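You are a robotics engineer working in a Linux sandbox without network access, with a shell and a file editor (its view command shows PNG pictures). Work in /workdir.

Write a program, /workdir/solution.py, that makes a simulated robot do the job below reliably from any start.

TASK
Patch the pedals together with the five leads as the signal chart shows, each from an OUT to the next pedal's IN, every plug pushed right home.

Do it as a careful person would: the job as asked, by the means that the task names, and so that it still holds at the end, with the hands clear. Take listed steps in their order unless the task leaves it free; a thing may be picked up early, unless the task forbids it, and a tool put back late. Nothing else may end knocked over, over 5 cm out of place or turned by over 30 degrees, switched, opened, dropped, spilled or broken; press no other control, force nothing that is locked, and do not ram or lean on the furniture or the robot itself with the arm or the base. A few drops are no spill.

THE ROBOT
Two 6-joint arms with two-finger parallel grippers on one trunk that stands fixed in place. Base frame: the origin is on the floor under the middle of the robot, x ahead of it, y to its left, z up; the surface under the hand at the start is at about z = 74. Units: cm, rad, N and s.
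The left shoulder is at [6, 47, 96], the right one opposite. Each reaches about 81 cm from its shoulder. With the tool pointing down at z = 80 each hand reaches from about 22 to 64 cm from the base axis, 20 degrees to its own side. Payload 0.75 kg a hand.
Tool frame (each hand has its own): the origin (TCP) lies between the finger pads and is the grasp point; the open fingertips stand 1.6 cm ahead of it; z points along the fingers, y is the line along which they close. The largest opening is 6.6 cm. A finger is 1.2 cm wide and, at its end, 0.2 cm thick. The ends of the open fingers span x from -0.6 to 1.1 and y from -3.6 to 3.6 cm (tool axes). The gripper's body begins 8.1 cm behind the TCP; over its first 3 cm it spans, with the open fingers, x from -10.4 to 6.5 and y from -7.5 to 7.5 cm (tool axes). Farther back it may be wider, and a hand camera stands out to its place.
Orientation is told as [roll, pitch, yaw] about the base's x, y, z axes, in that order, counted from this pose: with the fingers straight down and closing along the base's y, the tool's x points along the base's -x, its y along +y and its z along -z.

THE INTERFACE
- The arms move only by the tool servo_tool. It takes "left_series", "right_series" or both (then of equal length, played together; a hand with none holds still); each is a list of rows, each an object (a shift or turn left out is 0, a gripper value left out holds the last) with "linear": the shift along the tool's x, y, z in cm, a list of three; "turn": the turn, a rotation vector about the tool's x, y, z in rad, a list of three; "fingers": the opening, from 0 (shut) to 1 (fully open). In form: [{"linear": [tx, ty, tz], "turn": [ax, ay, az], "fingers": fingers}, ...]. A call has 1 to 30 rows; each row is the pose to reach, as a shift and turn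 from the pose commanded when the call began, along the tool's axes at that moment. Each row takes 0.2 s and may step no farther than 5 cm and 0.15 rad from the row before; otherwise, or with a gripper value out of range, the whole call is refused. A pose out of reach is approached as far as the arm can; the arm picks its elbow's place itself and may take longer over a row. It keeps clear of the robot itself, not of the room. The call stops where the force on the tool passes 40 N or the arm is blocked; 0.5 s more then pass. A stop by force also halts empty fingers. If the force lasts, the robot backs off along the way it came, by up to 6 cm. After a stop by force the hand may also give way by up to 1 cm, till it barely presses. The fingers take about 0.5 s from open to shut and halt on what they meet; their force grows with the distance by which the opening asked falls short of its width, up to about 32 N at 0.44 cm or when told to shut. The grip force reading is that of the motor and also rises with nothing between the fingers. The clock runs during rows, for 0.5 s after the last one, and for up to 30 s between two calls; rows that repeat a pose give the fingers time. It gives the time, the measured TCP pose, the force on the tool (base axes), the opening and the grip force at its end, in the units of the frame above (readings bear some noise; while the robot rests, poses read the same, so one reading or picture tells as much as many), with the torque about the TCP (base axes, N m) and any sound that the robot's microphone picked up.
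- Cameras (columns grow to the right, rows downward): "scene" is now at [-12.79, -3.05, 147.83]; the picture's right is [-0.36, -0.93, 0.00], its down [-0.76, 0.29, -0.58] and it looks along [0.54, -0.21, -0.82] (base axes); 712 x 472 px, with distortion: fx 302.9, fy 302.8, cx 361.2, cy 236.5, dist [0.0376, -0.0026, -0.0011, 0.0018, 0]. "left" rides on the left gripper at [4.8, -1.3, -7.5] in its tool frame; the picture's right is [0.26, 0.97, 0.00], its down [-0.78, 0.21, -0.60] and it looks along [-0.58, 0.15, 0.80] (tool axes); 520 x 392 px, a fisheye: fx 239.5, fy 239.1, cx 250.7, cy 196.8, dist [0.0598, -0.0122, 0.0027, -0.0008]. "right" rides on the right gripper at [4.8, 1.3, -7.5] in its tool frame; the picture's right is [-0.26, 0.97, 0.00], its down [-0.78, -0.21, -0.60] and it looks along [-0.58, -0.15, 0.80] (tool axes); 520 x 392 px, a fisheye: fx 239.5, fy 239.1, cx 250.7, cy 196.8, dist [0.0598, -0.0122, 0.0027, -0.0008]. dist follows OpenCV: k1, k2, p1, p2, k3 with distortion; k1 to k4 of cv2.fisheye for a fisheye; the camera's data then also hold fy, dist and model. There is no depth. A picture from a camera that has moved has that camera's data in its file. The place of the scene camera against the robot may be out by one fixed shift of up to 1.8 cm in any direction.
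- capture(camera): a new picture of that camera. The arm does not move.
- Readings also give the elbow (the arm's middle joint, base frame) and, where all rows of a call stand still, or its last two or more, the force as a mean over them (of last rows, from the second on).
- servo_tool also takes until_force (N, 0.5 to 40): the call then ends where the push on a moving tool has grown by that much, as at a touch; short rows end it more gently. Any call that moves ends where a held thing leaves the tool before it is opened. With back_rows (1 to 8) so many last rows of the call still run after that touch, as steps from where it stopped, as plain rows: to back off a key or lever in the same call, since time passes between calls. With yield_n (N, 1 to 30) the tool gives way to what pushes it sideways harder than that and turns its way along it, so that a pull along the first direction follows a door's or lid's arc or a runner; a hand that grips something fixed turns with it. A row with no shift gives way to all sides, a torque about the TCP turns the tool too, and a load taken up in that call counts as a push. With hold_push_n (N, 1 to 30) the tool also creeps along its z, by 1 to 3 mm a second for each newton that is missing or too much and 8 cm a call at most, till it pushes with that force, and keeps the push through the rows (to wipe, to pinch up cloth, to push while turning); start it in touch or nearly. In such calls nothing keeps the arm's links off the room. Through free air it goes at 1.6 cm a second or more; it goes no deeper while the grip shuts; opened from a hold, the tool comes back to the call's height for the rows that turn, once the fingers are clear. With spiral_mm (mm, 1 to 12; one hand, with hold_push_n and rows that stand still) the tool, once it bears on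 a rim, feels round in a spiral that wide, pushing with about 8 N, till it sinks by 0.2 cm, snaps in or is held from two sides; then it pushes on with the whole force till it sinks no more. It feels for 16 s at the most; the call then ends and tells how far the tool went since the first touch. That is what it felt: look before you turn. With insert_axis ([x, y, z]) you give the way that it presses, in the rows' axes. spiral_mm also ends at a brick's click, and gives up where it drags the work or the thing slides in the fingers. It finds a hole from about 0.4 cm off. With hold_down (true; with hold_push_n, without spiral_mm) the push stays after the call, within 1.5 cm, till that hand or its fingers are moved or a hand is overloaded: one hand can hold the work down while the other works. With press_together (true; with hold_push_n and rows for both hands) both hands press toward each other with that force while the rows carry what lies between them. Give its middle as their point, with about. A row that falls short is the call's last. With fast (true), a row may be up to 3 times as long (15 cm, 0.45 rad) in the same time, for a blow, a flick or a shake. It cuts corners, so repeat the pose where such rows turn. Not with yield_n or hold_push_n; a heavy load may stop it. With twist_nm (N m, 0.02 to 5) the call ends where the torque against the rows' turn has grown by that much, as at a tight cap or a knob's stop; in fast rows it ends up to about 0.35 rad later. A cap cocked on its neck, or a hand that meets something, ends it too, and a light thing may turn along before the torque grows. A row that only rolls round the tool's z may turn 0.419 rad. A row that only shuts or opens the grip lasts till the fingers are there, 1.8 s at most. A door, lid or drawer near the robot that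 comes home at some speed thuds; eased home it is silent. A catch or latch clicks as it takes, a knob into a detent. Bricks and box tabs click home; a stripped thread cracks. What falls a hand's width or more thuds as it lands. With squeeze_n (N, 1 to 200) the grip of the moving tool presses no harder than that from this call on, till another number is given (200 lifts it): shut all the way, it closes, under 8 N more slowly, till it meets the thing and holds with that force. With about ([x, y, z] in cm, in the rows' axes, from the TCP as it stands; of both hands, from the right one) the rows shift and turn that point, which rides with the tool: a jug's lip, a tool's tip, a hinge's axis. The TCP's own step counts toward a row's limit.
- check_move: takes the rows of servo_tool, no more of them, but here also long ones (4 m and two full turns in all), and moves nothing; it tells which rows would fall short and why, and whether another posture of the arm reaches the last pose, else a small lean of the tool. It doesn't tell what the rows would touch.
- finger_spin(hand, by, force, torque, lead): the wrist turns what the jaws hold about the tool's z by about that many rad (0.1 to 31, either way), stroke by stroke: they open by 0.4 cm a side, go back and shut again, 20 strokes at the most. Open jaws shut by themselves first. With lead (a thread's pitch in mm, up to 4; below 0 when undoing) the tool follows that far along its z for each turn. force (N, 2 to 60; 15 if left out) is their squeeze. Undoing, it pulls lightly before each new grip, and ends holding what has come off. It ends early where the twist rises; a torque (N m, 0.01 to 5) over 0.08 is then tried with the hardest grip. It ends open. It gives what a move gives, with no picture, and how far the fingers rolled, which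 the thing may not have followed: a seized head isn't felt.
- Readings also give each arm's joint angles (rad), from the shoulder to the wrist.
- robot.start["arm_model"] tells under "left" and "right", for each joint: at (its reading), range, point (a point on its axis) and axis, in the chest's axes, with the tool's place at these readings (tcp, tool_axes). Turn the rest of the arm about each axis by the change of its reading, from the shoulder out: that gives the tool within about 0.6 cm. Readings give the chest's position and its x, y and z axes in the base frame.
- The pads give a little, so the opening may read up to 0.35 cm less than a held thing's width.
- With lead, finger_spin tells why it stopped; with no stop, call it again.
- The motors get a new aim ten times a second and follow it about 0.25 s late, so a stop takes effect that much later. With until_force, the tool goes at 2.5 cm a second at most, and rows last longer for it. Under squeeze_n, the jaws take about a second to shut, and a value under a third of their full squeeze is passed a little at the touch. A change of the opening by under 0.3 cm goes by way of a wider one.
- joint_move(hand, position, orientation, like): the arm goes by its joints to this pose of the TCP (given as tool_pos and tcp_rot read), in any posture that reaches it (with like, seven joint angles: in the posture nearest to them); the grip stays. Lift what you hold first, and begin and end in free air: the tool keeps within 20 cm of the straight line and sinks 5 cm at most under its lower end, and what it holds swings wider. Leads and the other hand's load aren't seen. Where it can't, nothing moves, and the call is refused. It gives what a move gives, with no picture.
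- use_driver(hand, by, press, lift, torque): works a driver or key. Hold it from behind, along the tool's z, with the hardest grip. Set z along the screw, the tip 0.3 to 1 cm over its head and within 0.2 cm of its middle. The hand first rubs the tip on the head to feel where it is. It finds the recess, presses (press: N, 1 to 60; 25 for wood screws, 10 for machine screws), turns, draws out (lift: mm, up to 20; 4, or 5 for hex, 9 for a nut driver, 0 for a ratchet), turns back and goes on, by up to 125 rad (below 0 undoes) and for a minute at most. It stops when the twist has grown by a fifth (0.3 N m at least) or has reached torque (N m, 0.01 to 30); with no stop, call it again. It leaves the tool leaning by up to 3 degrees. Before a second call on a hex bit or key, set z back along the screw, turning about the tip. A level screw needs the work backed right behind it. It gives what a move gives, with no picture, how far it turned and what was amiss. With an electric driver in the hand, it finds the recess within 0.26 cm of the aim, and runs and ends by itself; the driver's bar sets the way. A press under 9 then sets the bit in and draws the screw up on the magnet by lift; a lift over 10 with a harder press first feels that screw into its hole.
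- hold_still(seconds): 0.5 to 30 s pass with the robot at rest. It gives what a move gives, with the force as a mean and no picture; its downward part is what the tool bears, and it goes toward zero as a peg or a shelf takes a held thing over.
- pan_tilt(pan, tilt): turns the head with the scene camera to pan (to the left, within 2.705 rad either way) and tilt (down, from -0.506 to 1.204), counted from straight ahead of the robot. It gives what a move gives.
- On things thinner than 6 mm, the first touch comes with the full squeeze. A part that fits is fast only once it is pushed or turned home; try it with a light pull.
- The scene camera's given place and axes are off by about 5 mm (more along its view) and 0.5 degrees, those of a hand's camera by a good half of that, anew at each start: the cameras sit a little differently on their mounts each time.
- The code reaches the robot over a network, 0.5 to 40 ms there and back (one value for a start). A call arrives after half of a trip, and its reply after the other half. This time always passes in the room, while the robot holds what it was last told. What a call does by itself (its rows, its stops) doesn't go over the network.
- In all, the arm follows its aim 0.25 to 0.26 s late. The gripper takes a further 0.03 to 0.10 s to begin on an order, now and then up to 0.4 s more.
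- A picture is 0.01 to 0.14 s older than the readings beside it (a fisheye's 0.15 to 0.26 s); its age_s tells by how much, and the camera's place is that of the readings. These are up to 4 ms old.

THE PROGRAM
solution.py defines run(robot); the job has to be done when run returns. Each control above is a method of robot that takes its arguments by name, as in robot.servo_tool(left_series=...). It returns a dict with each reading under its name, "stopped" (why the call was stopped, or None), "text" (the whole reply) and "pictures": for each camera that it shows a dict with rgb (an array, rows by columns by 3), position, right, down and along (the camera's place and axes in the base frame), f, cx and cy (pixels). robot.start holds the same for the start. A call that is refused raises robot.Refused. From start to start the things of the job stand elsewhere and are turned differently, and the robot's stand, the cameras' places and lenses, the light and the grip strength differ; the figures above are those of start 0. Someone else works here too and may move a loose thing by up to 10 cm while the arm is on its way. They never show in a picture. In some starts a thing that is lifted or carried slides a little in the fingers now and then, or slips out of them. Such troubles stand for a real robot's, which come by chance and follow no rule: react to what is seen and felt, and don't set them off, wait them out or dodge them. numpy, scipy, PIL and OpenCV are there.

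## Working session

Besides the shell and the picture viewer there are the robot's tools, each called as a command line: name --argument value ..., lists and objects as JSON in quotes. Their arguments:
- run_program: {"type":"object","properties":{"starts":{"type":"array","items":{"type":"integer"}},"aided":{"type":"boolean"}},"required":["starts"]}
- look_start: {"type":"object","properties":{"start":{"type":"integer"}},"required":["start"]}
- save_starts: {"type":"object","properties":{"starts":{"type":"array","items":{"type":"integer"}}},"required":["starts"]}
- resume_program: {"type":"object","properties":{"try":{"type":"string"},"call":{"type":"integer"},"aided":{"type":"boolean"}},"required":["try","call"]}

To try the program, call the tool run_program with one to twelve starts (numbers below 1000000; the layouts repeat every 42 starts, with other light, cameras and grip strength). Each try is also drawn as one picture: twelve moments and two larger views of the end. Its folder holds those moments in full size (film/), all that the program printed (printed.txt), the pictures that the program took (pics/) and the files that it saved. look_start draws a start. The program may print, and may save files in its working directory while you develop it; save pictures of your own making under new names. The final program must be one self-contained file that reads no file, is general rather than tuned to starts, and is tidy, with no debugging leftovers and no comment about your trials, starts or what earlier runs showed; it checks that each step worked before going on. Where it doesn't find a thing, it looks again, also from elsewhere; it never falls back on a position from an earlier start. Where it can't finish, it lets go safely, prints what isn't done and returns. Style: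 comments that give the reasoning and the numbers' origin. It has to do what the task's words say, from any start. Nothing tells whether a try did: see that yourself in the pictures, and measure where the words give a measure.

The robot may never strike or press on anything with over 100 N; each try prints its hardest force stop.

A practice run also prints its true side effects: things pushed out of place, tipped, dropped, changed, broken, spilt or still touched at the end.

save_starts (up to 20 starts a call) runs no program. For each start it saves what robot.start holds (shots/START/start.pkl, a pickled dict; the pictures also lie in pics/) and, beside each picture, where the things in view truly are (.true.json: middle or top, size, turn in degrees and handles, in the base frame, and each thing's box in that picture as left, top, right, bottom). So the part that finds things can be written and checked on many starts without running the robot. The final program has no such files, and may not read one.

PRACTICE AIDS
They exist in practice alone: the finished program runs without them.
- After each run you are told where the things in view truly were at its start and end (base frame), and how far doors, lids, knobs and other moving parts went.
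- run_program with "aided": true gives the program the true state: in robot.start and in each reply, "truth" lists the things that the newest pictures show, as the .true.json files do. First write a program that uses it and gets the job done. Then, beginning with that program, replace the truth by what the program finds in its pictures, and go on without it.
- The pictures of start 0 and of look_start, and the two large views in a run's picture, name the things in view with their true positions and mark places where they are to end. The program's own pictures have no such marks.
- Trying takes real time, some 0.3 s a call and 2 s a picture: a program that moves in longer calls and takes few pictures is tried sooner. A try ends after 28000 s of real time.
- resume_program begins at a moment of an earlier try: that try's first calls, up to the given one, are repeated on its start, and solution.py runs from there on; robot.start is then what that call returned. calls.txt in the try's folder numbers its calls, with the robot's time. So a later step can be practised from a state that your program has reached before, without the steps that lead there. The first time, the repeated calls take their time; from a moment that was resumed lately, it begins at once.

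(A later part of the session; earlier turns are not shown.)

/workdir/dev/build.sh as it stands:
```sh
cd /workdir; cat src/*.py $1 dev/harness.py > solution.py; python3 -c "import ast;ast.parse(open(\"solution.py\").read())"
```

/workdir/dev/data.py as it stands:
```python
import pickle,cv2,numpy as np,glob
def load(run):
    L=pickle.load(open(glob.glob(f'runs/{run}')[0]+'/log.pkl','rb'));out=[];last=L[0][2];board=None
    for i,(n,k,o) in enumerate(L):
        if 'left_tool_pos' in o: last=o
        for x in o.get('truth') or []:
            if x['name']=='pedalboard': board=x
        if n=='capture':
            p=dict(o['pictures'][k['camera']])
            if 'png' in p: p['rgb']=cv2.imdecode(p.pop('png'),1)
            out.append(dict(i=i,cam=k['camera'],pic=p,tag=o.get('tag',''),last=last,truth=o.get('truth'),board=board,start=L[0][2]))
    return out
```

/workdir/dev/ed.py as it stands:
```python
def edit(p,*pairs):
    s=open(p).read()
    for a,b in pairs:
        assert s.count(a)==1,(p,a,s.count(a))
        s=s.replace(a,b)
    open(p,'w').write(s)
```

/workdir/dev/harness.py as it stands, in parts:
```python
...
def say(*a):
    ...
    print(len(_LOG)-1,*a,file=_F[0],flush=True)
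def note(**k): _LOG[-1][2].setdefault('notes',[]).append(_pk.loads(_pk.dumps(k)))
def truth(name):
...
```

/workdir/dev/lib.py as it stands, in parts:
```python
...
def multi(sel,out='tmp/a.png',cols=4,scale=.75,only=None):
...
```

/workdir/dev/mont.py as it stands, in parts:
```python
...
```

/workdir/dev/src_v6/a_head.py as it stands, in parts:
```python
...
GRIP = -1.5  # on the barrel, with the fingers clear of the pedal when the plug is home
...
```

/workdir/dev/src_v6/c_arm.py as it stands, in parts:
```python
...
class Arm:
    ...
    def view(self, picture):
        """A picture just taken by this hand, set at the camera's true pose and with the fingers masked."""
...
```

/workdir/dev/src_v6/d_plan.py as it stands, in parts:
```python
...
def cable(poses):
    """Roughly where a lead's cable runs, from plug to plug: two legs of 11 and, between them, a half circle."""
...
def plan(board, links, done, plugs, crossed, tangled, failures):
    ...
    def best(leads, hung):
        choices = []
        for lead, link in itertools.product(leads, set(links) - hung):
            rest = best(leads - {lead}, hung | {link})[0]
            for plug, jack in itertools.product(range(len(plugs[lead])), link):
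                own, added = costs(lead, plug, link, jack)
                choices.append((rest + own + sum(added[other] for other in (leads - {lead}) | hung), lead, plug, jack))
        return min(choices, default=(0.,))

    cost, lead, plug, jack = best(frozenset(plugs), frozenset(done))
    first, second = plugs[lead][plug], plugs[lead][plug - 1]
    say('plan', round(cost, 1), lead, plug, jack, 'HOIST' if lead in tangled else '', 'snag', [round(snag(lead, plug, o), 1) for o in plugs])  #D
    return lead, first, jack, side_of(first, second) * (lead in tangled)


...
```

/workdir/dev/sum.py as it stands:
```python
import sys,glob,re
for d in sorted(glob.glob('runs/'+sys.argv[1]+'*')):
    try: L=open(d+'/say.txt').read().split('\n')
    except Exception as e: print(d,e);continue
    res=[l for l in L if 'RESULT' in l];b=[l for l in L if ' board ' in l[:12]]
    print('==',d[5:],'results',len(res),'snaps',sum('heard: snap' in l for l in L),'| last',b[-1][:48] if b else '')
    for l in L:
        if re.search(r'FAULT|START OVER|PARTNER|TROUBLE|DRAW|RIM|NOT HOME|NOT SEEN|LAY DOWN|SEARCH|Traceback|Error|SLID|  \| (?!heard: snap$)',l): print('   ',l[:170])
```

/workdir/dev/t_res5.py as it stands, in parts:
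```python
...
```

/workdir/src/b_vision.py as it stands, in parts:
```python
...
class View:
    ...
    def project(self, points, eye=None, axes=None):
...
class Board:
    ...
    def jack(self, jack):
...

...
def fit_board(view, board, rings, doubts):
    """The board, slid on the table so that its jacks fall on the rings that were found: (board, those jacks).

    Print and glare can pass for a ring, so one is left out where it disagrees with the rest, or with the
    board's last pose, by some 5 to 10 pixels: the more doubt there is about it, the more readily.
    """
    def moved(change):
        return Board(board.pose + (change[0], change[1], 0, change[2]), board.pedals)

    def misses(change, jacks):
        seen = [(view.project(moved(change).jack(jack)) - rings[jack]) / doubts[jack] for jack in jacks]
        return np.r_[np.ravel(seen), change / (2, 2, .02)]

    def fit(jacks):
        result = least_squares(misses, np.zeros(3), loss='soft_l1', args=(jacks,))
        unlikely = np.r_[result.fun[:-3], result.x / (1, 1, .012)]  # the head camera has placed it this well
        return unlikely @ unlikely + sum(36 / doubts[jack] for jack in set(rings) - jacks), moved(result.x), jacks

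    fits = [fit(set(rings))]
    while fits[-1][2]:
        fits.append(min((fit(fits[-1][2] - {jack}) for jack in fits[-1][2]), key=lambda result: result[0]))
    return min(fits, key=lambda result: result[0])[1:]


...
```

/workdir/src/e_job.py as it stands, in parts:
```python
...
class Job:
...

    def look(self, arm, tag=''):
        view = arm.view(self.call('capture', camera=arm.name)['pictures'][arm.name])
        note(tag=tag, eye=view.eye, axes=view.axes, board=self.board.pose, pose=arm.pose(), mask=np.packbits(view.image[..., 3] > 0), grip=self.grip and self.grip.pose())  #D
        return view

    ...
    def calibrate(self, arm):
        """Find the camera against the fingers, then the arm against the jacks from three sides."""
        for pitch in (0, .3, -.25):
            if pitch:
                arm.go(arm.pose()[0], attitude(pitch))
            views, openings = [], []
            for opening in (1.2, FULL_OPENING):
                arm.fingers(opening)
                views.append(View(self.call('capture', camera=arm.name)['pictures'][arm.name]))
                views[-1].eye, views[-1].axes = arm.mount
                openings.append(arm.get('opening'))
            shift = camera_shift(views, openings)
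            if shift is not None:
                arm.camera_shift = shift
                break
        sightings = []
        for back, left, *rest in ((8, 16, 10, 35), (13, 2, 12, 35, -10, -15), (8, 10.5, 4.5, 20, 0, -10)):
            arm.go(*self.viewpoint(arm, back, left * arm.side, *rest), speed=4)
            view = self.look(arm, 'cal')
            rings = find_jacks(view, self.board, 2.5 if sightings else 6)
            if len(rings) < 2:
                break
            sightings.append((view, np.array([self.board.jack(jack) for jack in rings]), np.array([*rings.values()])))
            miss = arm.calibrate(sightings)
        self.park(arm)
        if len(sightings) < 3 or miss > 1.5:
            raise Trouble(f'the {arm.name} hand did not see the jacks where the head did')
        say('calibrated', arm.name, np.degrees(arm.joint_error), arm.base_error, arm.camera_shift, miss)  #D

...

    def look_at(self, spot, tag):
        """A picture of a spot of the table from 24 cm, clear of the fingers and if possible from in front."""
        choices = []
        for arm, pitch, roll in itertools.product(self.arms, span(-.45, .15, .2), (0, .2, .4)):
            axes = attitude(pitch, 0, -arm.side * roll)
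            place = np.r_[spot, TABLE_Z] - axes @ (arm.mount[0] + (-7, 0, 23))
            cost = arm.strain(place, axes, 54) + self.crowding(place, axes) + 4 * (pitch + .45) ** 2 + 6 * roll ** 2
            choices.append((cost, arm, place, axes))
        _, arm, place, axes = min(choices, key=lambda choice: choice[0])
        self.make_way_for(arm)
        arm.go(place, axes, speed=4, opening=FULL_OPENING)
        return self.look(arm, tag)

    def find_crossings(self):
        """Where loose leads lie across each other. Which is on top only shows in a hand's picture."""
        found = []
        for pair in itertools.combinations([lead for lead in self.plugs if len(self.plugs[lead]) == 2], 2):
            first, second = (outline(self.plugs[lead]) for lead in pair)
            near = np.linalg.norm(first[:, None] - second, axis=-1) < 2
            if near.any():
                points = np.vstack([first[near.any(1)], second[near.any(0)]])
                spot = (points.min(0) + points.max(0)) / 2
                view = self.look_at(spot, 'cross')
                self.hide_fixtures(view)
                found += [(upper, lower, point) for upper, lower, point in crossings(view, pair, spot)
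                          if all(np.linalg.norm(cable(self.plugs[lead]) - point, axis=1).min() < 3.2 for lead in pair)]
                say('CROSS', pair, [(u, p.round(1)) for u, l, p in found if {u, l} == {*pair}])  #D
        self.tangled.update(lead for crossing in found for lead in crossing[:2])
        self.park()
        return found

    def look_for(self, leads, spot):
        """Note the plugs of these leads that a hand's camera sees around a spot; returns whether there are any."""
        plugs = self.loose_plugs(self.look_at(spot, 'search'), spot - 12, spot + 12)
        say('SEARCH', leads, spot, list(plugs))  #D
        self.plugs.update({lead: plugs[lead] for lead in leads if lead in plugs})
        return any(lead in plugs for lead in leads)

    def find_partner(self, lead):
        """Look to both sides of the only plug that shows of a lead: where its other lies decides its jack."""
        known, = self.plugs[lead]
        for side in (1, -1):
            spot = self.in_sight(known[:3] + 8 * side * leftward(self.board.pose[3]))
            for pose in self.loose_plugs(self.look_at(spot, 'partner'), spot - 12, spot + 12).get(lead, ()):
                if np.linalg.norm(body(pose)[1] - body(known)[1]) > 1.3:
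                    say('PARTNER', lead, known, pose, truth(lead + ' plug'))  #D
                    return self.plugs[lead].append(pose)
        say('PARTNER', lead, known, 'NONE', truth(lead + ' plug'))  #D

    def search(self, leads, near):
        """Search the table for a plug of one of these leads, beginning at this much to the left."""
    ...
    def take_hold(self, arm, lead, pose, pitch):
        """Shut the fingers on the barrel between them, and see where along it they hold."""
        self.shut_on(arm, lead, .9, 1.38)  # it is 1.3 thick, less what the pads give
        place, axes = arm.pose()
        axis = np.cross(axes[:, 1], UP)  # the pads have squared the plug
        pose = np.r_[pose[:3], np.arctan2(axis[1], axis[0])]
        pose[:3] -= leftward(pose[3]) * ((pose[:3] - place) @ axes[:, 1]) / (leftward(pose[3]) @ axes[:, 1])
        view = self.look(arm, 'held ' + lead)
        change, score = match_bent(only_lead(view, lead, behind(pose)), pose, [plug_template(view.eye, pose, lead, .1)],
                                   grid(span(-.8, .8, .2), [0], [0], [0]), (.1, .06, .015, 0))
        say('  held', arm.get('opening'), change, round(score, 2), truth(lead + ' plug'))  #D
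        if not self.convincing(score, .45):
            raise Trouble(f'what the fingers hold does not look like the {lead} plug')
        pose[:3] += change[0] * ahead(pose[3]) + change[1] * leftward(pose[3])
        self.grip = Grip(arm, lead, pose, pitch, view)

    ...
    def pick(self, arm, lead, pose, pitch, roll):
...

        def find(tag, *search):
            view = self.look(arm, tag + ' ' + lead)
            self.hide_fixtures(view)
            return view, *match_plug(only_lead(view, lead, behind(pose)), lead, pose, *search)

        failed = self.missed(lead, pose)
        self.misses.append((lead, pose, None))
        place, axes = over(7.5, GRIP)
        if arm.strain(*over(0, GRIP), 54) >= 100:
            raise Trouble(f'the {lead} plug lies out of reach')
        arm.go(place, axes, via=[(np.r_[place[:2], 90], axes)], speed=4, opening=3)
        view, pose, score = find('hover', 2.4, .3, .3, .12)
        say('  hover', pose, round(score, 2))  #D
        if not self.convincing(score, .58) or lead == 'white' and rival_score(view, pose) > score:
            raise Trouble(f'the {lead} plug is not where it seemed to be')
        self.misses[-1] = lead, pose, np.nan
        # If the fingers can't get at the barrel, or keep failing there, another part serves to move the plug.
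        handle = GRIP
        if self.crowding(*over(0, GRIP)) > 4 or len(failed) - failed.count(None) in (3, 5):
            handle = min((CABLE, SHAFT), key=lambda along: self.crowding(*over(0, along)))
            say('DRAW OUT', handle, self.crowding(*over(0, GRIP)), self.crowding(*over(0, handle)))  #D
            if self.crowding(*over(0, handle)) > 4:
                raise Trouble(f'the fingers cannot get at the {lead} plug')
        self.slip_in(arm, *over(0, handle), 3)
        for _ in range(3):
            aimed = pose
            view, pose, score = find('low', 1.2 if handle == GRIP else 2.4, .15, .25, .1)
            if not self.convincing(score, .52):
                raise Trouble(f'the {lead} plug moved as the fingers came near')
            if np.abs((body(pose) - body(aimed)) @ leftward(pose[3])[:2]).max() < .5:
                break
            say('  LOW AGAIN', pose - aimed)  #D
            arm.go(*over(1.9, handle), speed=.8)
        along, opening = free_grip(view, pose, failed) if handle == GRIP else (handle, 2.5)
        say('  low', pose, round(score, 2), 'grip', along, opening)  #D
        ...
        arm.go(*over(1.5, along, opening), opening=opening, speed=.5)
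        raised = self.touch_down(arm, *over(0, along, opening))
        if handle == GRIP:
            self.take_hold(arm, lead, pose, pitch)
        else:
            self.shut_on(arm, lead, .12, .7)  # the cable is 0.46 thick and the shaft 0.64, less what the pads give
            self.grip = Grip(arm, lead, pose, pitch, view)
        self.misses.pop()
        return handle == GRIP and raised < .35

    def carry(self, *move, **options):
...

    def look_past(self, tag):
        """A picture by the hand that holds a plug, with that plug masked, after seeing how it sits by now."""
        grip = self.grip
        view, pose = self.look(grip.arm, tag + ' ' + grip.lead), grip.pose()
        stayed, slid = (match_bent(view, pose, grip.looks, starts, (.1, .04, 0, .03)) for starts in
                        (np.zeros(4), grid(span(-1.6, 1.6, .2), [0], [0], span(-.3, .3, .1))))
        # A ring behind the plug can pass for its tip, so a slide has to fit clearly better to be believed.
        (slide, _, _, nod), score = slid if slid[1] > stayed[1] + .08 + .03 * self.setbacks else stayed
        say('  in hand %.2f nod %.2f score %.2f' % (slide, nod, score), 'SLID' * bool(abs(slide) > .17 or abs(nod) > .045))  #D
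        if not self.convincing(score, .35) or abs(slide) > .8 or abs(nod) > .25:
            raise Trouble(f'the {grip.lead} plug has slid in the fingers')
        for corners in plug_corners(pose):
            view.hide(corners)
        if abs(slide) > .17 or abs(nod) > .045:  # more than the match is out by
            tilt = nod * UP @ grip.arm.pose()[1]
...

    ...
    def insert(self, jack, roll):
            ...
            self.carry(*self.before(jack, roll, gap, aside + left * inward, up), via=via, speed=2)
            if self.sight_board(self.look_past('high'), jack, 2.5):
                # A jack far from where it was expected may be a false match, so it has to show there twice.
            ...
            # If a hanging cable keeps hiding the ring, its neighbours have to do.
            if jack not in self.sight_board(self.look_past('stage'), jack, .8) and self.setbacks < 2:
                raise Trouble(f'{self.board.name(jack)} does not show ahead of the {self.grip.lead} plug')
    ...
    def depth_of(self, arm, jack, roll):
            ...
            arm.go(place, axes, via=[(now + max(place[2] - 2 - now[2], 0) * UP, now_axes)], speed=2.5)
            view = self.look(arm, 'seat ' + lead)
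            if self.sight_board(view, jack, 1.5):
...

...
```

View /workdir/tmp/a.png

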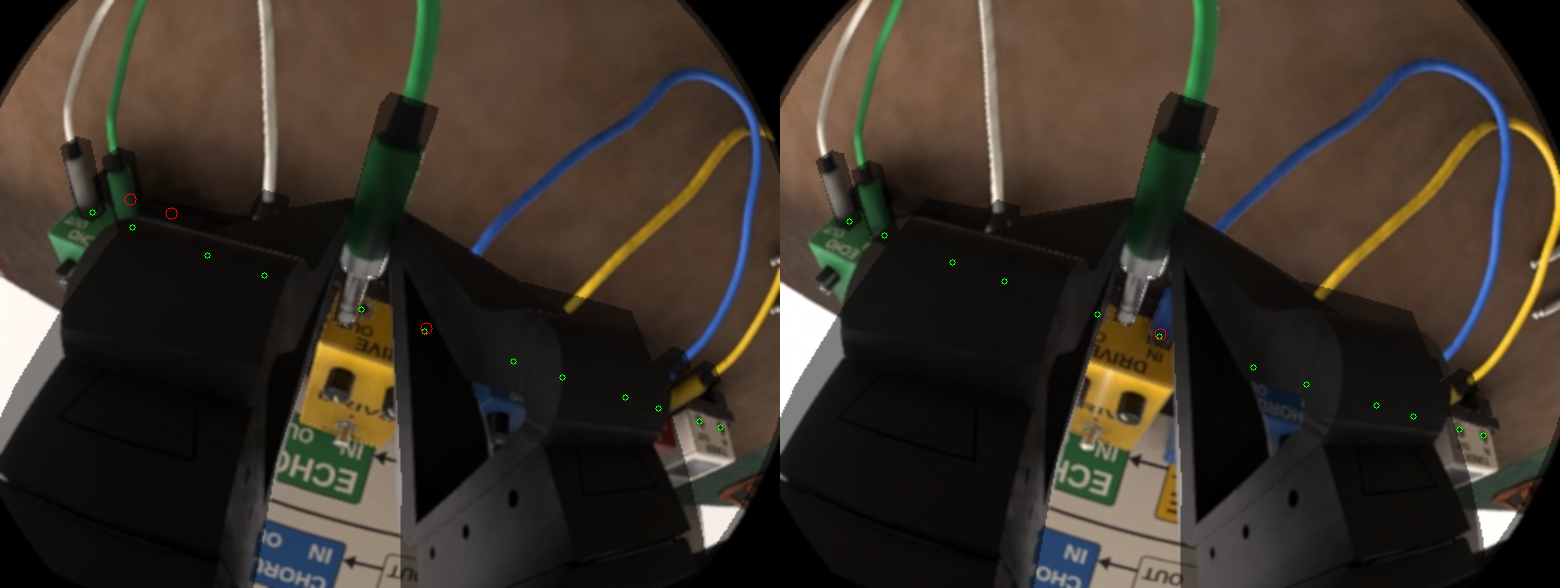

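```bash
cd /workdir && python3 - <<'EOF'
exec(open('dev/ed.py').read())
edit('src/b_vision.py',
('''    fits = [fit(set(rings))]
    while fits[-1][2]:
        fits.append(min((fit(fits[-1][2] - {jack}) for jack in fits[-1][2]), key=lambda result: result[0]))
    return min(fits, key=lambda result: result[0])[1:]
''','''    def agreeing(seed):
        near = fit({seed})[1]
        return frozenset(jack for jack in rings if np.linalg.norm(view.project(near.jack(jack)) - rings[jack]) < 8)

    return min(map(fit, {frozenset(), frozenset(rings), *map(agreeing, rings)}), key=lambda result: result[0])[1:]
'''))
EOF
python3 dev/t_res5.py; python3 dev/sum.py 030 | grep -v "SEARCH" | cut -c1-150 | tail -n +151
```

```text
028_start297 281 high 3 [6, 7] dropped set() new [-0.2  0.1  0. ] old [-0.53  0.1   0.  ] 0.003
028_start297 488 high 7 [6, 7, 10, 11] dropped {10, 11} new [-0.05 -0.11  0.  ] old [-0.07 -0.1   0.  ] -0.001
028_start301 409 high 2 [0, 4, 5, 6, 7] dropped {0} new [-0.01 -0.03  0.  ] old [-0.13  0.03  0.  ] 0.0
028_start305 71 stage 6 [6, 9, 10] dropped set() new [0.3 0.4 0. ] old [0.31 0.14 0.  ] -0.021
028_start305 166 stage 5 [0, 5, 8, 9] dropped set() new [0.17 0.15 0.  ] old [-0.12  0.08  0.  ] -0.004
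028_start305 619 stage 8 [8, 11] dropped {11} new [0.45 0.56 0.  ] old [0.27 0.49 0.  ] 0.0
030_start297 507 high 7 [6, 10, 11] dropped {10, 11} new [-0.28  0.01  0.  ] old [-1.49  2.41  0.  ] -0.0
026_start296 479 stage 2 [2, 3, 4, 6, 7] dropped {4} new [0.24 0.06 0.  ] old [-0.32 -0.09  0.  ] -0.017
026_start305 56 stage 7 [2, 3, 7, 10, 11] dropped {3} new [0.08 0.24 0.  ] old [-0.19  0.19  0.  ] -0.005
026_start305 204 stage 5 [0, 1, 5, 8, 9] dropped {1} new [0.09 0.09 0.  ] old [-0.07  0.06  0.  ] -0.004
027_start305 225 stage 5 [0, 1, 5, 8, 9] dropped {1} new [0.07 0.14 0.  ] old [-0.03  0.11  0.  ] -0.003
027_start319 632 high 3 [1, 2, 4, 5, 6, 7] dropped {2} new [-0.06  0.02  0.  ] old [-0.08 -0.02  0.  ] 0.001
027_start327 259 stage 10 [6, 7, 10, 11] dropped {7} new [ 0.28 -0.03  0.  ] old [0.26 0.01 0.  ] 0.005
028_start306 929 high 2 [3] dropped {3} new [0. 0. 0.] old [-3.28  1.45  0.  ] 0.0
028_start306 1002 high 2 [3] dropped {3} new [0. 0. 0.] old [-3.71  1.58  0.  ] 0.0
539 [0.15 0.15] [0.089, 0.089] [[-0.1  -0.05  0.01  0.3   0.37  0.39]
 [-0.1  -0.05  0.01  0.31  0.37  0.39]]
    253 FAULT drop at 0 [ 29.51  10.9  101.72   0.21]
    254      | heard: thud
    257 TROUBLE the blue plug slipped out of the fingers
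    333 FAULT drop at 4 [38.9  -0.93 78.52 -0.07]
    337 TROUBLE the blue plug slipped out of the fingers
    491   in hand 0.00 nod -0.09 score 0.79 SLID
    493   in hand 0.00 nod 0.07 score 0.83 SLID
    495 FAULT drop at 4 [41.05 26.93 78.62 -0.06]
    499 TROUBLE the red plug slipped out of the fingers
    542 FAULT over
    544 START OVER 4
    558      | heard: pop
    566 LAY DOWN red [30.84 16.78 74.65 -0.06]
    657 NOT HOME 1 2.925
== 030_start306 results 13 snaps 13 | last 920 board 0.94 [ 0.01  0.01  0.   -0.  ] [(49.7,
    76 FAULT cable
    78 DRAW OUT -5.6 0.0 0.0
    90 LAY DOWN white [36.54 -9.63 74.65  0.87]
    93 TROUBLE the white plug lay awkwardly
    208 LAY DOWN yellow [28.44 11.26 74.65  0.71]
    211 TROUBLE the left arm did not get to where it was sent
    275 FAULT drop at 2 [ 37.95  -6.82 110.71   0.01]
    276      | heard: thud
    279 TROUBLE the blue plug slipped out of the fingers
    342 FAULT drop at 4 [ 40.1  -27.55  78.61   0.01]
    346 TROUBLE the green plug slipped out of the fingers
    381 TROUBLE no loose green plug is to be seen
    416 TROUBLE no loose green plug is to be seen
    421 TROUBLE the green plug is not where it seemed to be
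    426 TROUBLE the green plug is not where it seemed to be
    428 START OVER 8
    441      | heard: pop
    449 LAY DOWN green [ 36.57 -16.18  74.65  -0.  ]
    582 FAULT over
    584 START OVER 3
    598      | heard: pop
    606 LAY DOWN red [30.28 14.93 74.65  0.  ]
    630   in hand -0.08 nod -0.11 score 0.59 SLID
    674 LAY DOWN red [36.54 -3.98 74.65 -0.81]
    677 TROUBLE the red plug lay awkwardly
    696   in hand -0.12 nod -0.20 score 0.63 SLID
    698   in hand 0.03 nod 0.06 score 0.67 SLID
    724 PARTNER blue [28.2  -8.7  74.65 -1.41] [30.28 -9.15 74.65 -1.52] [(29.2, -9.2, 74.7, 268.0, 82), (27.2, -9.0, 74.7, -82.0, 90)]
    773 FAULT over
    775 START OVER 4
    788      | heard: pop
    796 LAY DOWN blue [30.33 14.12 74.65  0.  ]
    870 FAULT drop at 4 [39.76 18.67 78.59 -0.  ]
    874 TROUBLE the blue plug slipped out of the fingers
== 030_start319 results 12 snaps 12 | last 771 board 0.94 [-0.  0.  0.  0.] [(54.7, -1.9, 7
    183 FAULT cable
    185 DRAW OUT -5.6 0.0 0.0
    196 LAY DOWN white [35.68 17.63 74.65  0.84]
    199 TROUBLE the white plug lay awkwardly
    247 PARTNER yellow [46.81  9.92 74.65 -0.01] NONE [(45.3, 10.1, 74.6, -2.0, 90), (45.4, 4.6, 74.6, 1.0, 90)]
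    270 FAULT drop at 4 [42.4  -7.33 83.32  0.01]
    271      | heard: thud
    274 TROUBLE the blue plug slipped out of the fingers
    280 PARTNER yellow [46.78  9.91 74.65 -0.01] [46.62  4.33 74.65 -0.04] [(45.3, 10.1, 74.6, -2.0, 90), (45.4, 4.6, 74.6, 1.0, 90)]
    329 FAULT over
    331 START OVER 7
    346      | heard: pop
    354 LAY DOWN blue [ 37.86 -11.79  74.65   0.  ]
    453 PARTNER yellow [46.8   9.93 74.65 -0.01] NONE [(45.3, 10.1, 74.6, -2.0, 90), (45.4, 4.6, 74.6, 1.0, 90)]
    469 FAULT drop at 0 [ 32.8  -29.44  82.79   0.18]
    470      | heard: thud
    473 TROUBLE the green plug slipped out of the fingers
    479 PARTNER yellow [46.8   9.93 74.65 -0.01] [46.65  4.42 74.65 -0.02] [(45.3, 10.1, 74.6, -2.0, 90), (45.4, 4.6, 74.6, 1.0, 90)]
    573 PARTNER yellow [46.8   9.92 74.65 -0.01] NONE [(45.3, 10.1, 74.6, -2.0, 90), (45.4, 4.6, 74.6, 1.0, 90)]
    576 DRAW OUT -5.6 7.4407575663619765 0.0
    587 LAY DOWN yellow [33.68 18.83 74.65  0.01]
    590 TROUBLE the yellow plug lay awkwardly
    640 FAULT over
    642 START OVER 3
    655      | heard: pop
    663 LAY DOWN yellow [33.72 -1.12 74.65  0.  ]
    690   in hand -0.08 nod -0.07 score 0.67 SLID
    734   in hand -0.12 nod -0.16 score 0.68 SLID
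    736   in hand 0.05 nod 0.07 score 0.75 SLID
    745 RIM
    747   in hand 0.05 nod 0.07 score 0.77 SLID
== 030_start327 results 13 snaps 13 | last 1034 board 0.93 [ 1.17 -0.28  0.    0.03] [(50.2
    63 RIM
    75 RIM
    150 FAULT cable
    152 DRAW OUT -5.6 0.0 0.0
    165 LAY DOWN white [ 35.81 -19.81  74.65   0.  ]
    168 TROUBLE the white plug lay awkwardly
    305 FAULT over
    307 START OVER 10
    321      | heard: pop
    329 LAY DOWN white [ 35.74 -21.53  74.65   0.  ]
    353   in hand -0.18 nod -0.12 score 0.66 SLID
    399 FAULT drop at 1 [ 36.32 -23.63  82.83   0.  ]
    403 TROUBLE the white plug slipped out of the fingers
    424   in hand 0.15 nod 0.11 score 0.55 SLID
    448 TROUBLE the white plug is not to be seen in ECHO IN
    453 TROUBLE the white plug is not where it seemed to be
    469 TROUBLE the fingers shut to 0.29 cm on the white plug
    487 TROUBLE the fingers shut to 0.31 cm on the white plug
    489 START OVER 7
    502      | heard: pop
    510 LAY DOWN white [ 33.03 -12.41  74.65   0.04]
    551 RIM
    562 RIM
    640 PARTNER yellow [31.06 -1.75 74.65 -0.96] [29.57 -2.45 74.65 -0.84] [(30.3, -3.3, 74.7, -57.0, 87), (29.0, -3.6, 74.6, -48.0, 90)]
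    657   in hand -0.12 nod -0.09 score 0.66 SLID
    702 TROUBLE the white plug slipped out of the fingers
    725   in hand 0.70 nod 0.36 score 0.58 SLID
    725 LAY DOWN white [ 37.5  -23.09  74.65  -0.73]
    728 TROUBLE the white plug has slid in the fingers
    775 PARTNER yellow [31.1  -1.78 74.65 -1.02] [29.55 -2.4  74.65 -0.82] [(30.3, -3.3, 74.7, -57.0, 87), (29.0, -3.6, 74.6, -48.0, 90)]
    779 TROUBLE the yellow plug is not where it seemed to be
    829 TROUBLE no loose yellow plug is to be seen
    833 PARTNER yellow [31.03 -1.82 74.65 -1.04] [29.56 -2.47 74.65 -0.84] [(30.3, -3.3, 74.7, -57.0, 87), (29.0, -3.6, 74.6, -48.0, 90)]
    857   in hand -0.10 nod -0.36 score 0.50 SLID
    857 LAY DOWN yellow [30.05 12.99 74.65  0.04]
    860 TROUBLE the yellow plug has slid in the fingers
    910 FAULT over
    912 START OVER 4
    926      | heard: pop
    934 LAY DOWN yellow [31.82 13.91 74.65  0.04]
```

```bash
cd /workdir && awk '$1>=418 && $1<=456' runs/030_start327/say.txt | grep -v " to \[" | grep -v "seen\|choose" | cut -c1-170; awk '$1>=690 && $1<=703' runs/030_start327/say.txt | grep -v "seen\|choose" | cut -c1-130;  cat > dev/t.py <<'EOF'
exec(open('/workdir/dev/lib.py').read())
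multi([('030_start327',list(range(418,455)))],cols=4,scale=.9)
EOF
python3 dev/t.py
```

```text
419   touch -0.02 usual 0.01
421   held 1.02 [ 0.28 -0.12  0.01  0.  ] 0.63 [(29.4, -25.3, 75.7, -78.0, 90), (42.6, -11.2, 78.6, 1.0, 89)]
424   in hand 0.15 nod 0.11 score 0.55 SLID
424   rings [4] [5] moved [-0.1 -0.1  0.  -0. ]
426   in hand -0.05 nod -0.04 score 0.71 
426   rings [10, 6] [11, 7] moved [0.15 0.07 0.   0.  ]
429   aim 0 0 [-0.43  0.   -0.1 ] TRUE d -1.10 l -0.28 v 1.23 yaw -3 tilt 83
430   push 0 depth -0.06 off [-0.01  0.04] rot [-0.3  0.2  0.2] [-10.  -6.   1.] TRUE d -0.70 l -0.18 v 1.43 yaw -3 tilt 83
431   push 0 depth 0.40 off [-0.01  0.03] rot [-0.4  0.3  0.1] [-10.  -6.   3.] TRUE d -0.30 l -0.28 v 1.43 yaw -3 tilt 83
432   push 0 depth 0.68 off [-0.06  0.09] rot [-0.4  0.3  0.1] [-10.  -6.   2.] TRUE d 0.10 l -0.28 v 1.43 yaw -3 tilt 83
433   push 0 depth 0.86 off [ 0.02 -0.13] rot [-0.6  0.8  0.1] [-14.  -7.   3.] TRUE d 0.20 l -0.18 v 1.23 yaw -3 tilt 83
434   push 0 depth 0.97 off [ 0.03 -0.28] rot [-0.7  1.   0.1] [-14.  -7.   3.] TRUE d 0.30 l -0.18 v 1.03 yaw -3 tilt 83
435   push 2 depth 1.09 off [-0.04 -0.29] rot [-0.6  0.8 -0.1] [-10.  -5.   2.] TRUE d 0.49 l -0.34 v 1.09 yaw -4 tilt 82
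436   push 4 depth 1.24 off [-0.09 -0.27] rot [-0.4  0.8  0. ] [-15.  -6.   0.] TRUE d 0.59 l -0.34 v 1.21 yaw -4 tilt 80
437   push 4 depth 1.68 off [-0.07 -0.08] rot [-0.1  0.4 -0.3] [-16.  -8.  -0.] TRUE d 0.98 l -0.47 v 1.56 yaw -6 tilt 76
438   push 4 depth 1.86 off [-0.05 -0.1 ] rot [-0.2  0.7 -0.5] [-22. -10.   4.] TRUE d 1.17 l -0.53 v 1.56 yaw -7 tilt 76
439   push 4 depth 1.91 off [-0.   -0.19] rot [-0.2  0.9 -0.3] [-24.  -9.   4.] TRUE d 1.17 l -0.53 v 1.49 yaw -7 tilt 77
440   push 6 depth 1.90 off [ 0.01 -0.21] rot [-0.4  1.1 -0.1] [-24.  -8.   6.] TRUE d 1.17 l -0.53 v 1.33 yaw -7 tilt 78
441   push 8 depth 1.96 off [ 0.03 -0.22] rot [-0.3  0.9 -0.4] [-22.  -6.   5.] TRUE d 0.80 l -0.44 v 1.33 yaw -8 tilt 78
442   push 10 depth 2.04 off [ 0.01 -0.22] rot [-0.2  1.  -0.1] [-28.  -8.   6.] TRUE d 0.80 l -0.44 v 1.33 yaw -8 tilt 78
443   push 12 depth 2.66 off [-0.09 -0.17] rot [-0.   0.3 -0.5] [-28. -11.   0.] TRUE d 1.09 l -0.50 v 1.49 yaw -9 tilt 77
444   push 12 depth 3.73 off [-0.31 -0.13] rot [ 0.1 -0.2 -0.6] [-20. -12.  -5.] TRUE d 0.83 l -0.45 v 1.56 yaw -11 tilt 76
448   rings [9] [8] moved [ 1.34 -0.31  0.    0.  ]
448   rings [9] [8, 10, 11] moved [-0.1  -0.03  0.    0.01]
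448   seat 10 [-2.    0.6  -0.04  0.  ] 0.74 TRUE d 0.70 l 0.35 v -0.89 yaw -3 tilt 98
450 board 0.93 [ 1.02 -0.35  0.    0.04] [(50.0, -4.9, 78.5, 3.0, 0)]
452   hover [ 44.17 -24.66  74.65   0.02] 0.51
453 TROUBLE the white plug is not where it seemed to be
455 board 0.93 [ 1.02 -0.35  0.    0.04] [(50.0, -4.9, 78.5, 3.0, 0)]
691   low [ 30.   -18.64  74.65   2.01] 0.55 grip -1.9 2.5
692 right to [ 30.8 -20.3  77.3] err [-0.1   0.15  0.07] rot [-0. -0. -0.] dq [ 6. -2. -0. -2. -0.  8.] way [-1  1  1 -1 -1 -1] c 
693 right to [ 30.8 -20.3  76.8] err [-0.04  0.   -0.12] rot [-0.1  0.1  0.1] dq [ 1.  4. -0. -0. -1. -0.] way [-1  1  0  1 -1 -1]
694 right to [ 30.8 -20.3  76.2] err [0.05 0.07 0.14] rot [ 0.  -0.1 -0.1] dq [ 1. -3. -2. -4.  2.  7.] way [-1  1  0  1 -1 -1] c 
695 right to [ 30.8 -20.3  75.9] err [0.13 0.11 0.15] rot [ 0.3 -0.3 -0.3] dq [ 0. -4. -0.  4. -3.  0.] way [-1  1  1  1 -1 -1] c 
696 right to [ 30.8 -20.3  75.6] err [0.17 0.14 0.33] rot [ 0.4 -0.3 -0.3] dq [-1. -9. -0.  4.  0.  1.] way [ 0  1  0  1 -1 -1] c 
697   touch 0.14 usual -0.02
699   held 1.36 [-0.5  -0.14 -0.03  0.  ] 0.49 [(31.2, -23.1, 74.6, 110.0, 90), (43.8, -11.5, 78.6, 2.0, 90)]
701 right to [ 37.  -24.3  84.5] err [-0.26 -0.13 -0.23] rot [-0.3  0.8  0.3] dq [ -1.   3.   3.  15.   5. -20.] way [ 1  1 -1 -1 
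702 TROUBLE the white plug slipped out of the fingers
703 right to [ 33. -44. 100.] err [-0.08  0.05 -0.11] rot [0.4 0.2 0.1] dq [-3.  0.  3.  7. -0. -7.] way [-1 -1 -1  1  1 -1] c [  
```

```bash
cd /workdir && cat > dev/t_held.py <<'EOF'
import glob,re,numpy as np
np.set_printoptions(precision=2,suppress=True,linewidth=200)
R=[]
for f in sorted(glob.glob('runs/02[0-9]_*/say.txt')+glob.glob('runs/030*/say.txt')):
    held=None
    for l in open(f):
        m=re.search(r'^(\d+) +held (\S+) \[(.*?)\] (\S+) (.*)',l)
        if m: held=[f[5:17],int(m[1]),float(m[2]),np.array(m[3].split(),float),float(m[4]),[]]
        m=re.search(r'in hand (\S+) nod (\S+) score (\S+)',l)
        if m and held: held[5].append([float(x) for x in m.groups()])
        m=re.search(r'aim 0 0 \[(.*?)\] TRUE d (\S+) l (\S+) v (\S+)',l)
        if m and held:
            own=np.array(m[1].split(),float);R.append((*held,np.array([float(m[k]) for k in (2,3,4)])-own));held=None
print(len(R))
o=np.array([r[2] for r in R]);v=np.array([r[6][2] for r in R])
for lo,hi in ((0,1.05),(1.05,1.1),(1.1,1.13),(1.13,1.16),(1.16,1.19),(1.19,1.22),(1.22,1.26),(1.26,1.4)):
    k=(o>=lo)&(o<hi)
    if k.any(): print(lo,hi,k.sum(),v[k].mean().round(2),v[k].std().round(2),v[k].min().round(2),v[k].max().round(2))
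for r in R:
    if abs(r[6][2])>.42 or r[2]<1.1 or r[2]>1.27: print(r)
EOF
python3 dev/t_held.py
```

```text
794
0 1.05 2 0.67 0.66 0.01 1.33
1.1 1.13 3 0.09 0.15 -0.11 0.25
1.13 1.16 147 0.07 0.15 -0.16 1.19
1.16 1.19 352 0.03 0.17 -2.48 0.87
1.19 1.22 164 0.08 0.13 -0.22 0.78
1.22 1.26 118 0.11 0.12 -0.09 1.02
1.26 1.4 8 0.11 0.08 -0.04 0.21
('020_start96/', 269, 1.21, array([ 0.58,  0.18,  0.  , -0.  ,  0.  ]), 0.55, [], array([-0.73,  0.2 ,  0.78]))
('022_start162', 453, 1.23, array([-0.03,  0.06,  0.  ,  0.  ]), 0.8, [[0.03, 0.0, 0.58], [0.0, -0.01, 0.63]], array([4.84, 0.84, 1.02]))
('022_start175', 170, 0.99, array([ 0.3 , -0.15, -0.09,  0.  ]), 0.61, [[0.05, -0.05, 0.39], [0.05, -0.06, 0.42]], array([ 3.5 , 14.91,  0.01]))
('022_start185', 363, 1.17, array([0.15, 0.03, 0.01, 0.  ]), 0.78, [[-0.35, -0.02, 0.42], [0.03, -0.01, 0.44]], array([-0.41,  0.13, -2.48]))
('022_start67/', 381, 1.15, array([ 1.03, -0.14, -0.  ,  0.  ]), 0.58, [[-0.08, -0.06, 0.41], [0.03, -0.01, 0.52]], array([-1.42,  0.06,  1.19]))
('026_start295', 275, 1.16, array([0.08, 0.01, 0.01, 0.  ]), 0.75, [[-0.05, -0.01, 0.76], [-0.13, 0.05, 0.81]], array([ 0.55, -0.18, -0.51]))
('027_start319', 411, 1.14, array([0.  , 0.16, 0.03, 0.  ]), 0.63, [[-0.05, 0.0, 0.69], [0.0, 0.03, 0.75]], array([-0.49, -0.07,  0.8 ]))
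('027_start331', 301, 1.2, array([ 0.1 ,  0.07, -0.  ,  0.  ]), 0.69, [[-0.2, -0.12, 0.58], [0.0, -0.01, 0.59]], array([-0.56, -0.09,  0.55]))
('028_start297', 674, 1.19, array([ 0.1 ,  0.1 , -0.02,  0.  ]), 0.78, [[-0.03, -0.04, 0.66], [-0.08, -0.12, 0.71]], array([-0.46, -0.05,  0.48]))
('028_start301', 110, 1.2, array([ 0.48, -0.01,  0.02,  0.  ]), 0.78, [[0.03, 0.09, 0.47], [0.0, 0.0, 0.56]], array([-0.3 ,  0.03,  0.49]))
('028_start303', 545, 1.17, array([-0.1 , -0.14,  0.03,  0.  ]), 0.6, [[-0.05, -0.06, 0.59], [-0.05, -0.03, 0.61]], array([-0.94, -0.05,  0.87]))
('030_start305', 206, 1.24, array([0.  , 0.07, 0.  , 0.  ]), 0.62, [[0.08, 0.1, 0.6], [-0.03, 0.01, 0.69]], array([-0.27, -0.12,  0.43]))
('030_start327', 421, 1.02, array([ 0.28, -0.12,  0.01,  0.  ]), 0.63, [[0.15, 0.11, 0.55], [-0.05, -0.04, 0.71]], array([-0.67, -0.28,  1.33]))
```

```bash
cd /workdir && python3 - <<'EOF'
import glob,re,numpy as np
M=[];A=[]
for f in sorted(glob.glob('runs/0[123]*/say.txt')):
    o=[float(m[1]) for m in re.finditer(r' held (\d\.\d+) ',open(f).read())]
    if len(o)>=5: M.append(np.median(o));A+=[(x,f[5:17]) for x in o if x<1.125]
print(len(M),np.percentile(M,[0,2,10,50,90,100]));print(sorted(A))
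EOF
```

```text
96 [1.16  1.16  1.16  1.175 1.19  1.215]
[(0.95, '030_start327'), (0.96, '027_start325'), (1.02, '027_start313'), (1.02, '030_start327'), (1.05, '024_start162'), (1.05, '024_start162'), (1.06, '024_start162'), (1.12, '025_start279'), (1.12, '027_start305'), (1.12, '027_start325'), (1.12, '027_start334'), (1.12, '028_start305'), (1.12, '030_start297')]
```

```bash
cd /workdir && python3 - <<'EOF'
exec(open('dev/ed.py').read())
edit('src/e_job.py',
('''        return handle == GRIP and raised < .35
''','''        # Squarely on the barrel the opening reads 1.15 or more. It is less where the plug lay up on a cable.
        return handle == GRIP and raised < .35 and self.grip.width > 1.09 - .02 * self.setbacks
'''),
("def look(self, arm, tag=''):","def look(self, arm):"),
("note(tag=tag, eye","note(tag=caller(), eye"),
("self.look(arm, 'cal')","self.look(arm)"),
("def look_at(self, spot, tag):","def look_at(self, spot):"),
("return self.look(arm, tag)","return self.look(arm)"),
("self.look_at(spot, 'cross')","self.look_at(spot)"),
("self.look_at(spot, 'search')","self.look_at(spot)"),
("self.look_at(spot, 'partner')","self.look_at(spot)"),
("self.look(arm, 'held ' + lead)","self.look(arm)"),
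("def find(tag, *search):","def find(*search):"),
("self.look(arm, tag + ' ' + lead)","self.look(arm)"),
("find('hover', 2.4","find(2.4"),
("find('low', 1.2","find(1.2"),
("def look_past(self, tag):","def look_past(self):"),
("self.look(grip.arm, tag + ' ' + grip.lead)","self.look(grip.arm)"),
("self.look_past('high')","self.look_past()"),
("self.look_past('stage')","self.look_past()"),
("self.look(arm, 'seat ' + lead)","self.look(arm)"))
edit('src/d_plan.py',
("    cost, lead, plug, jack = best(","    _, lead, plug, jack = best("),
("say('plan', round(cost, 1), lead","say('plan', lead"))
edit('dev/harness.py',("def note(**k)","import sys as _sys\ndef caller(): return _sys._getframe(2).f_code.co_name+' '+_sys._getframe(3).f_code.co_name\ndef note(**k)"))
EOF
cat > dev/final.sh <<'EOF'
cd /workdir && cat src/*.py | grep -v '#D$' > ${1:-solution.py}
EOF
sh dev/final.sh tmp/final.py; python3 - <<'EOF'
import ast,collections,re
s=open('/workdir/tmp/final.py').read();t=ast.parse(s)
print(len(s.split('\n')),'lines');print([(i+1,len(l)) for i,l in enumerate(s.split('\n')) if len(l)>120])
loads=collections.Counter()
for n in ast.walk(t):
    if isinstance(n,ast.Name) and isinstance(n.ctx,ast.Load): loads[n.id]+=1
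    if isinstance(n,ast.Attribute) and isinstance(n.ctx,ast.Load): loads[n.attr]+=1
for n in ast.walk(t):
    if isinstance(n,(ast.FunctionDef,ast.ClassDef)) and not loads[n.name]: print('unused def',n.name)
    if isinstance(n,ast.Name) and isinstance(n.ctx,ast.Store) and not loads[n.id] and n.id!='_': print('unused name',n.id,n.lineno)
    if isinstance(n,ast.Attribute) and isinstance(n.ctx,ast.Store) and not loads[n.attr]: print('unused attr',n.attr)
    if isinstance(n,ast.alias) and not loads[(n.asname or n.name)]: print('unused import',n.name)
    if isinstance(n,ast.FunctionDef):
        ld={x.id for x in ast.walk(n) if isinstance(x,ast.Name) and isinstance(x.ctx,ast.Load)}
        st={x.id for x in ast.walk(n) if isinstance(x,ast.Name) and isinstance(x.ctx,ast.Store)}|{a.arg for a in n.args.args}
        if st-ld-{'_','self'}: print('unused in',n.name,st-ld-{'_','self'})
import builtins
defined={x.id for x in ast.walk(t) if isinstance(x,ast.Name) and isinstance(x.ctx,ast.Store)}|{x.name for x in ast.walk(t) if isinstance(x,(ast.FunctionDef,ast.ClassDef,ast.ExceptHandler))}|{x.arg for x in ast.walk(t) if isinstance(x,ast.arg)}|{x.asname or x.name for x in ast.walk(t) if isinstance(x,ast.alias)}|set(dir(builtins))
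print('undefined',{x.id for x in ast.walk(t) if isinstance(x,ast.Name)}-defined)
print([l for l in s.split('\n') if re.search(r'\b(say|note|truth|open|trial|start \d|run \d)\b',l)])
EOF
```

```text
1730 lines
[(1452, 122)]
unused def run
unused def __init__
unused def __init__
unused def __init__
unused def __init__
unused def __init__
undefined set()
['    """Where along a plug\'s barrel, and how wide open, the fingertips come down on the least of other leads."""', '        """Stand over a place. Shut fingers slip past any cable that hangs there, and push it aside as they open."""', '        """Pull a lead\'s one seated plug and hoist the lead, which draws its other plug out into the open."""']
```

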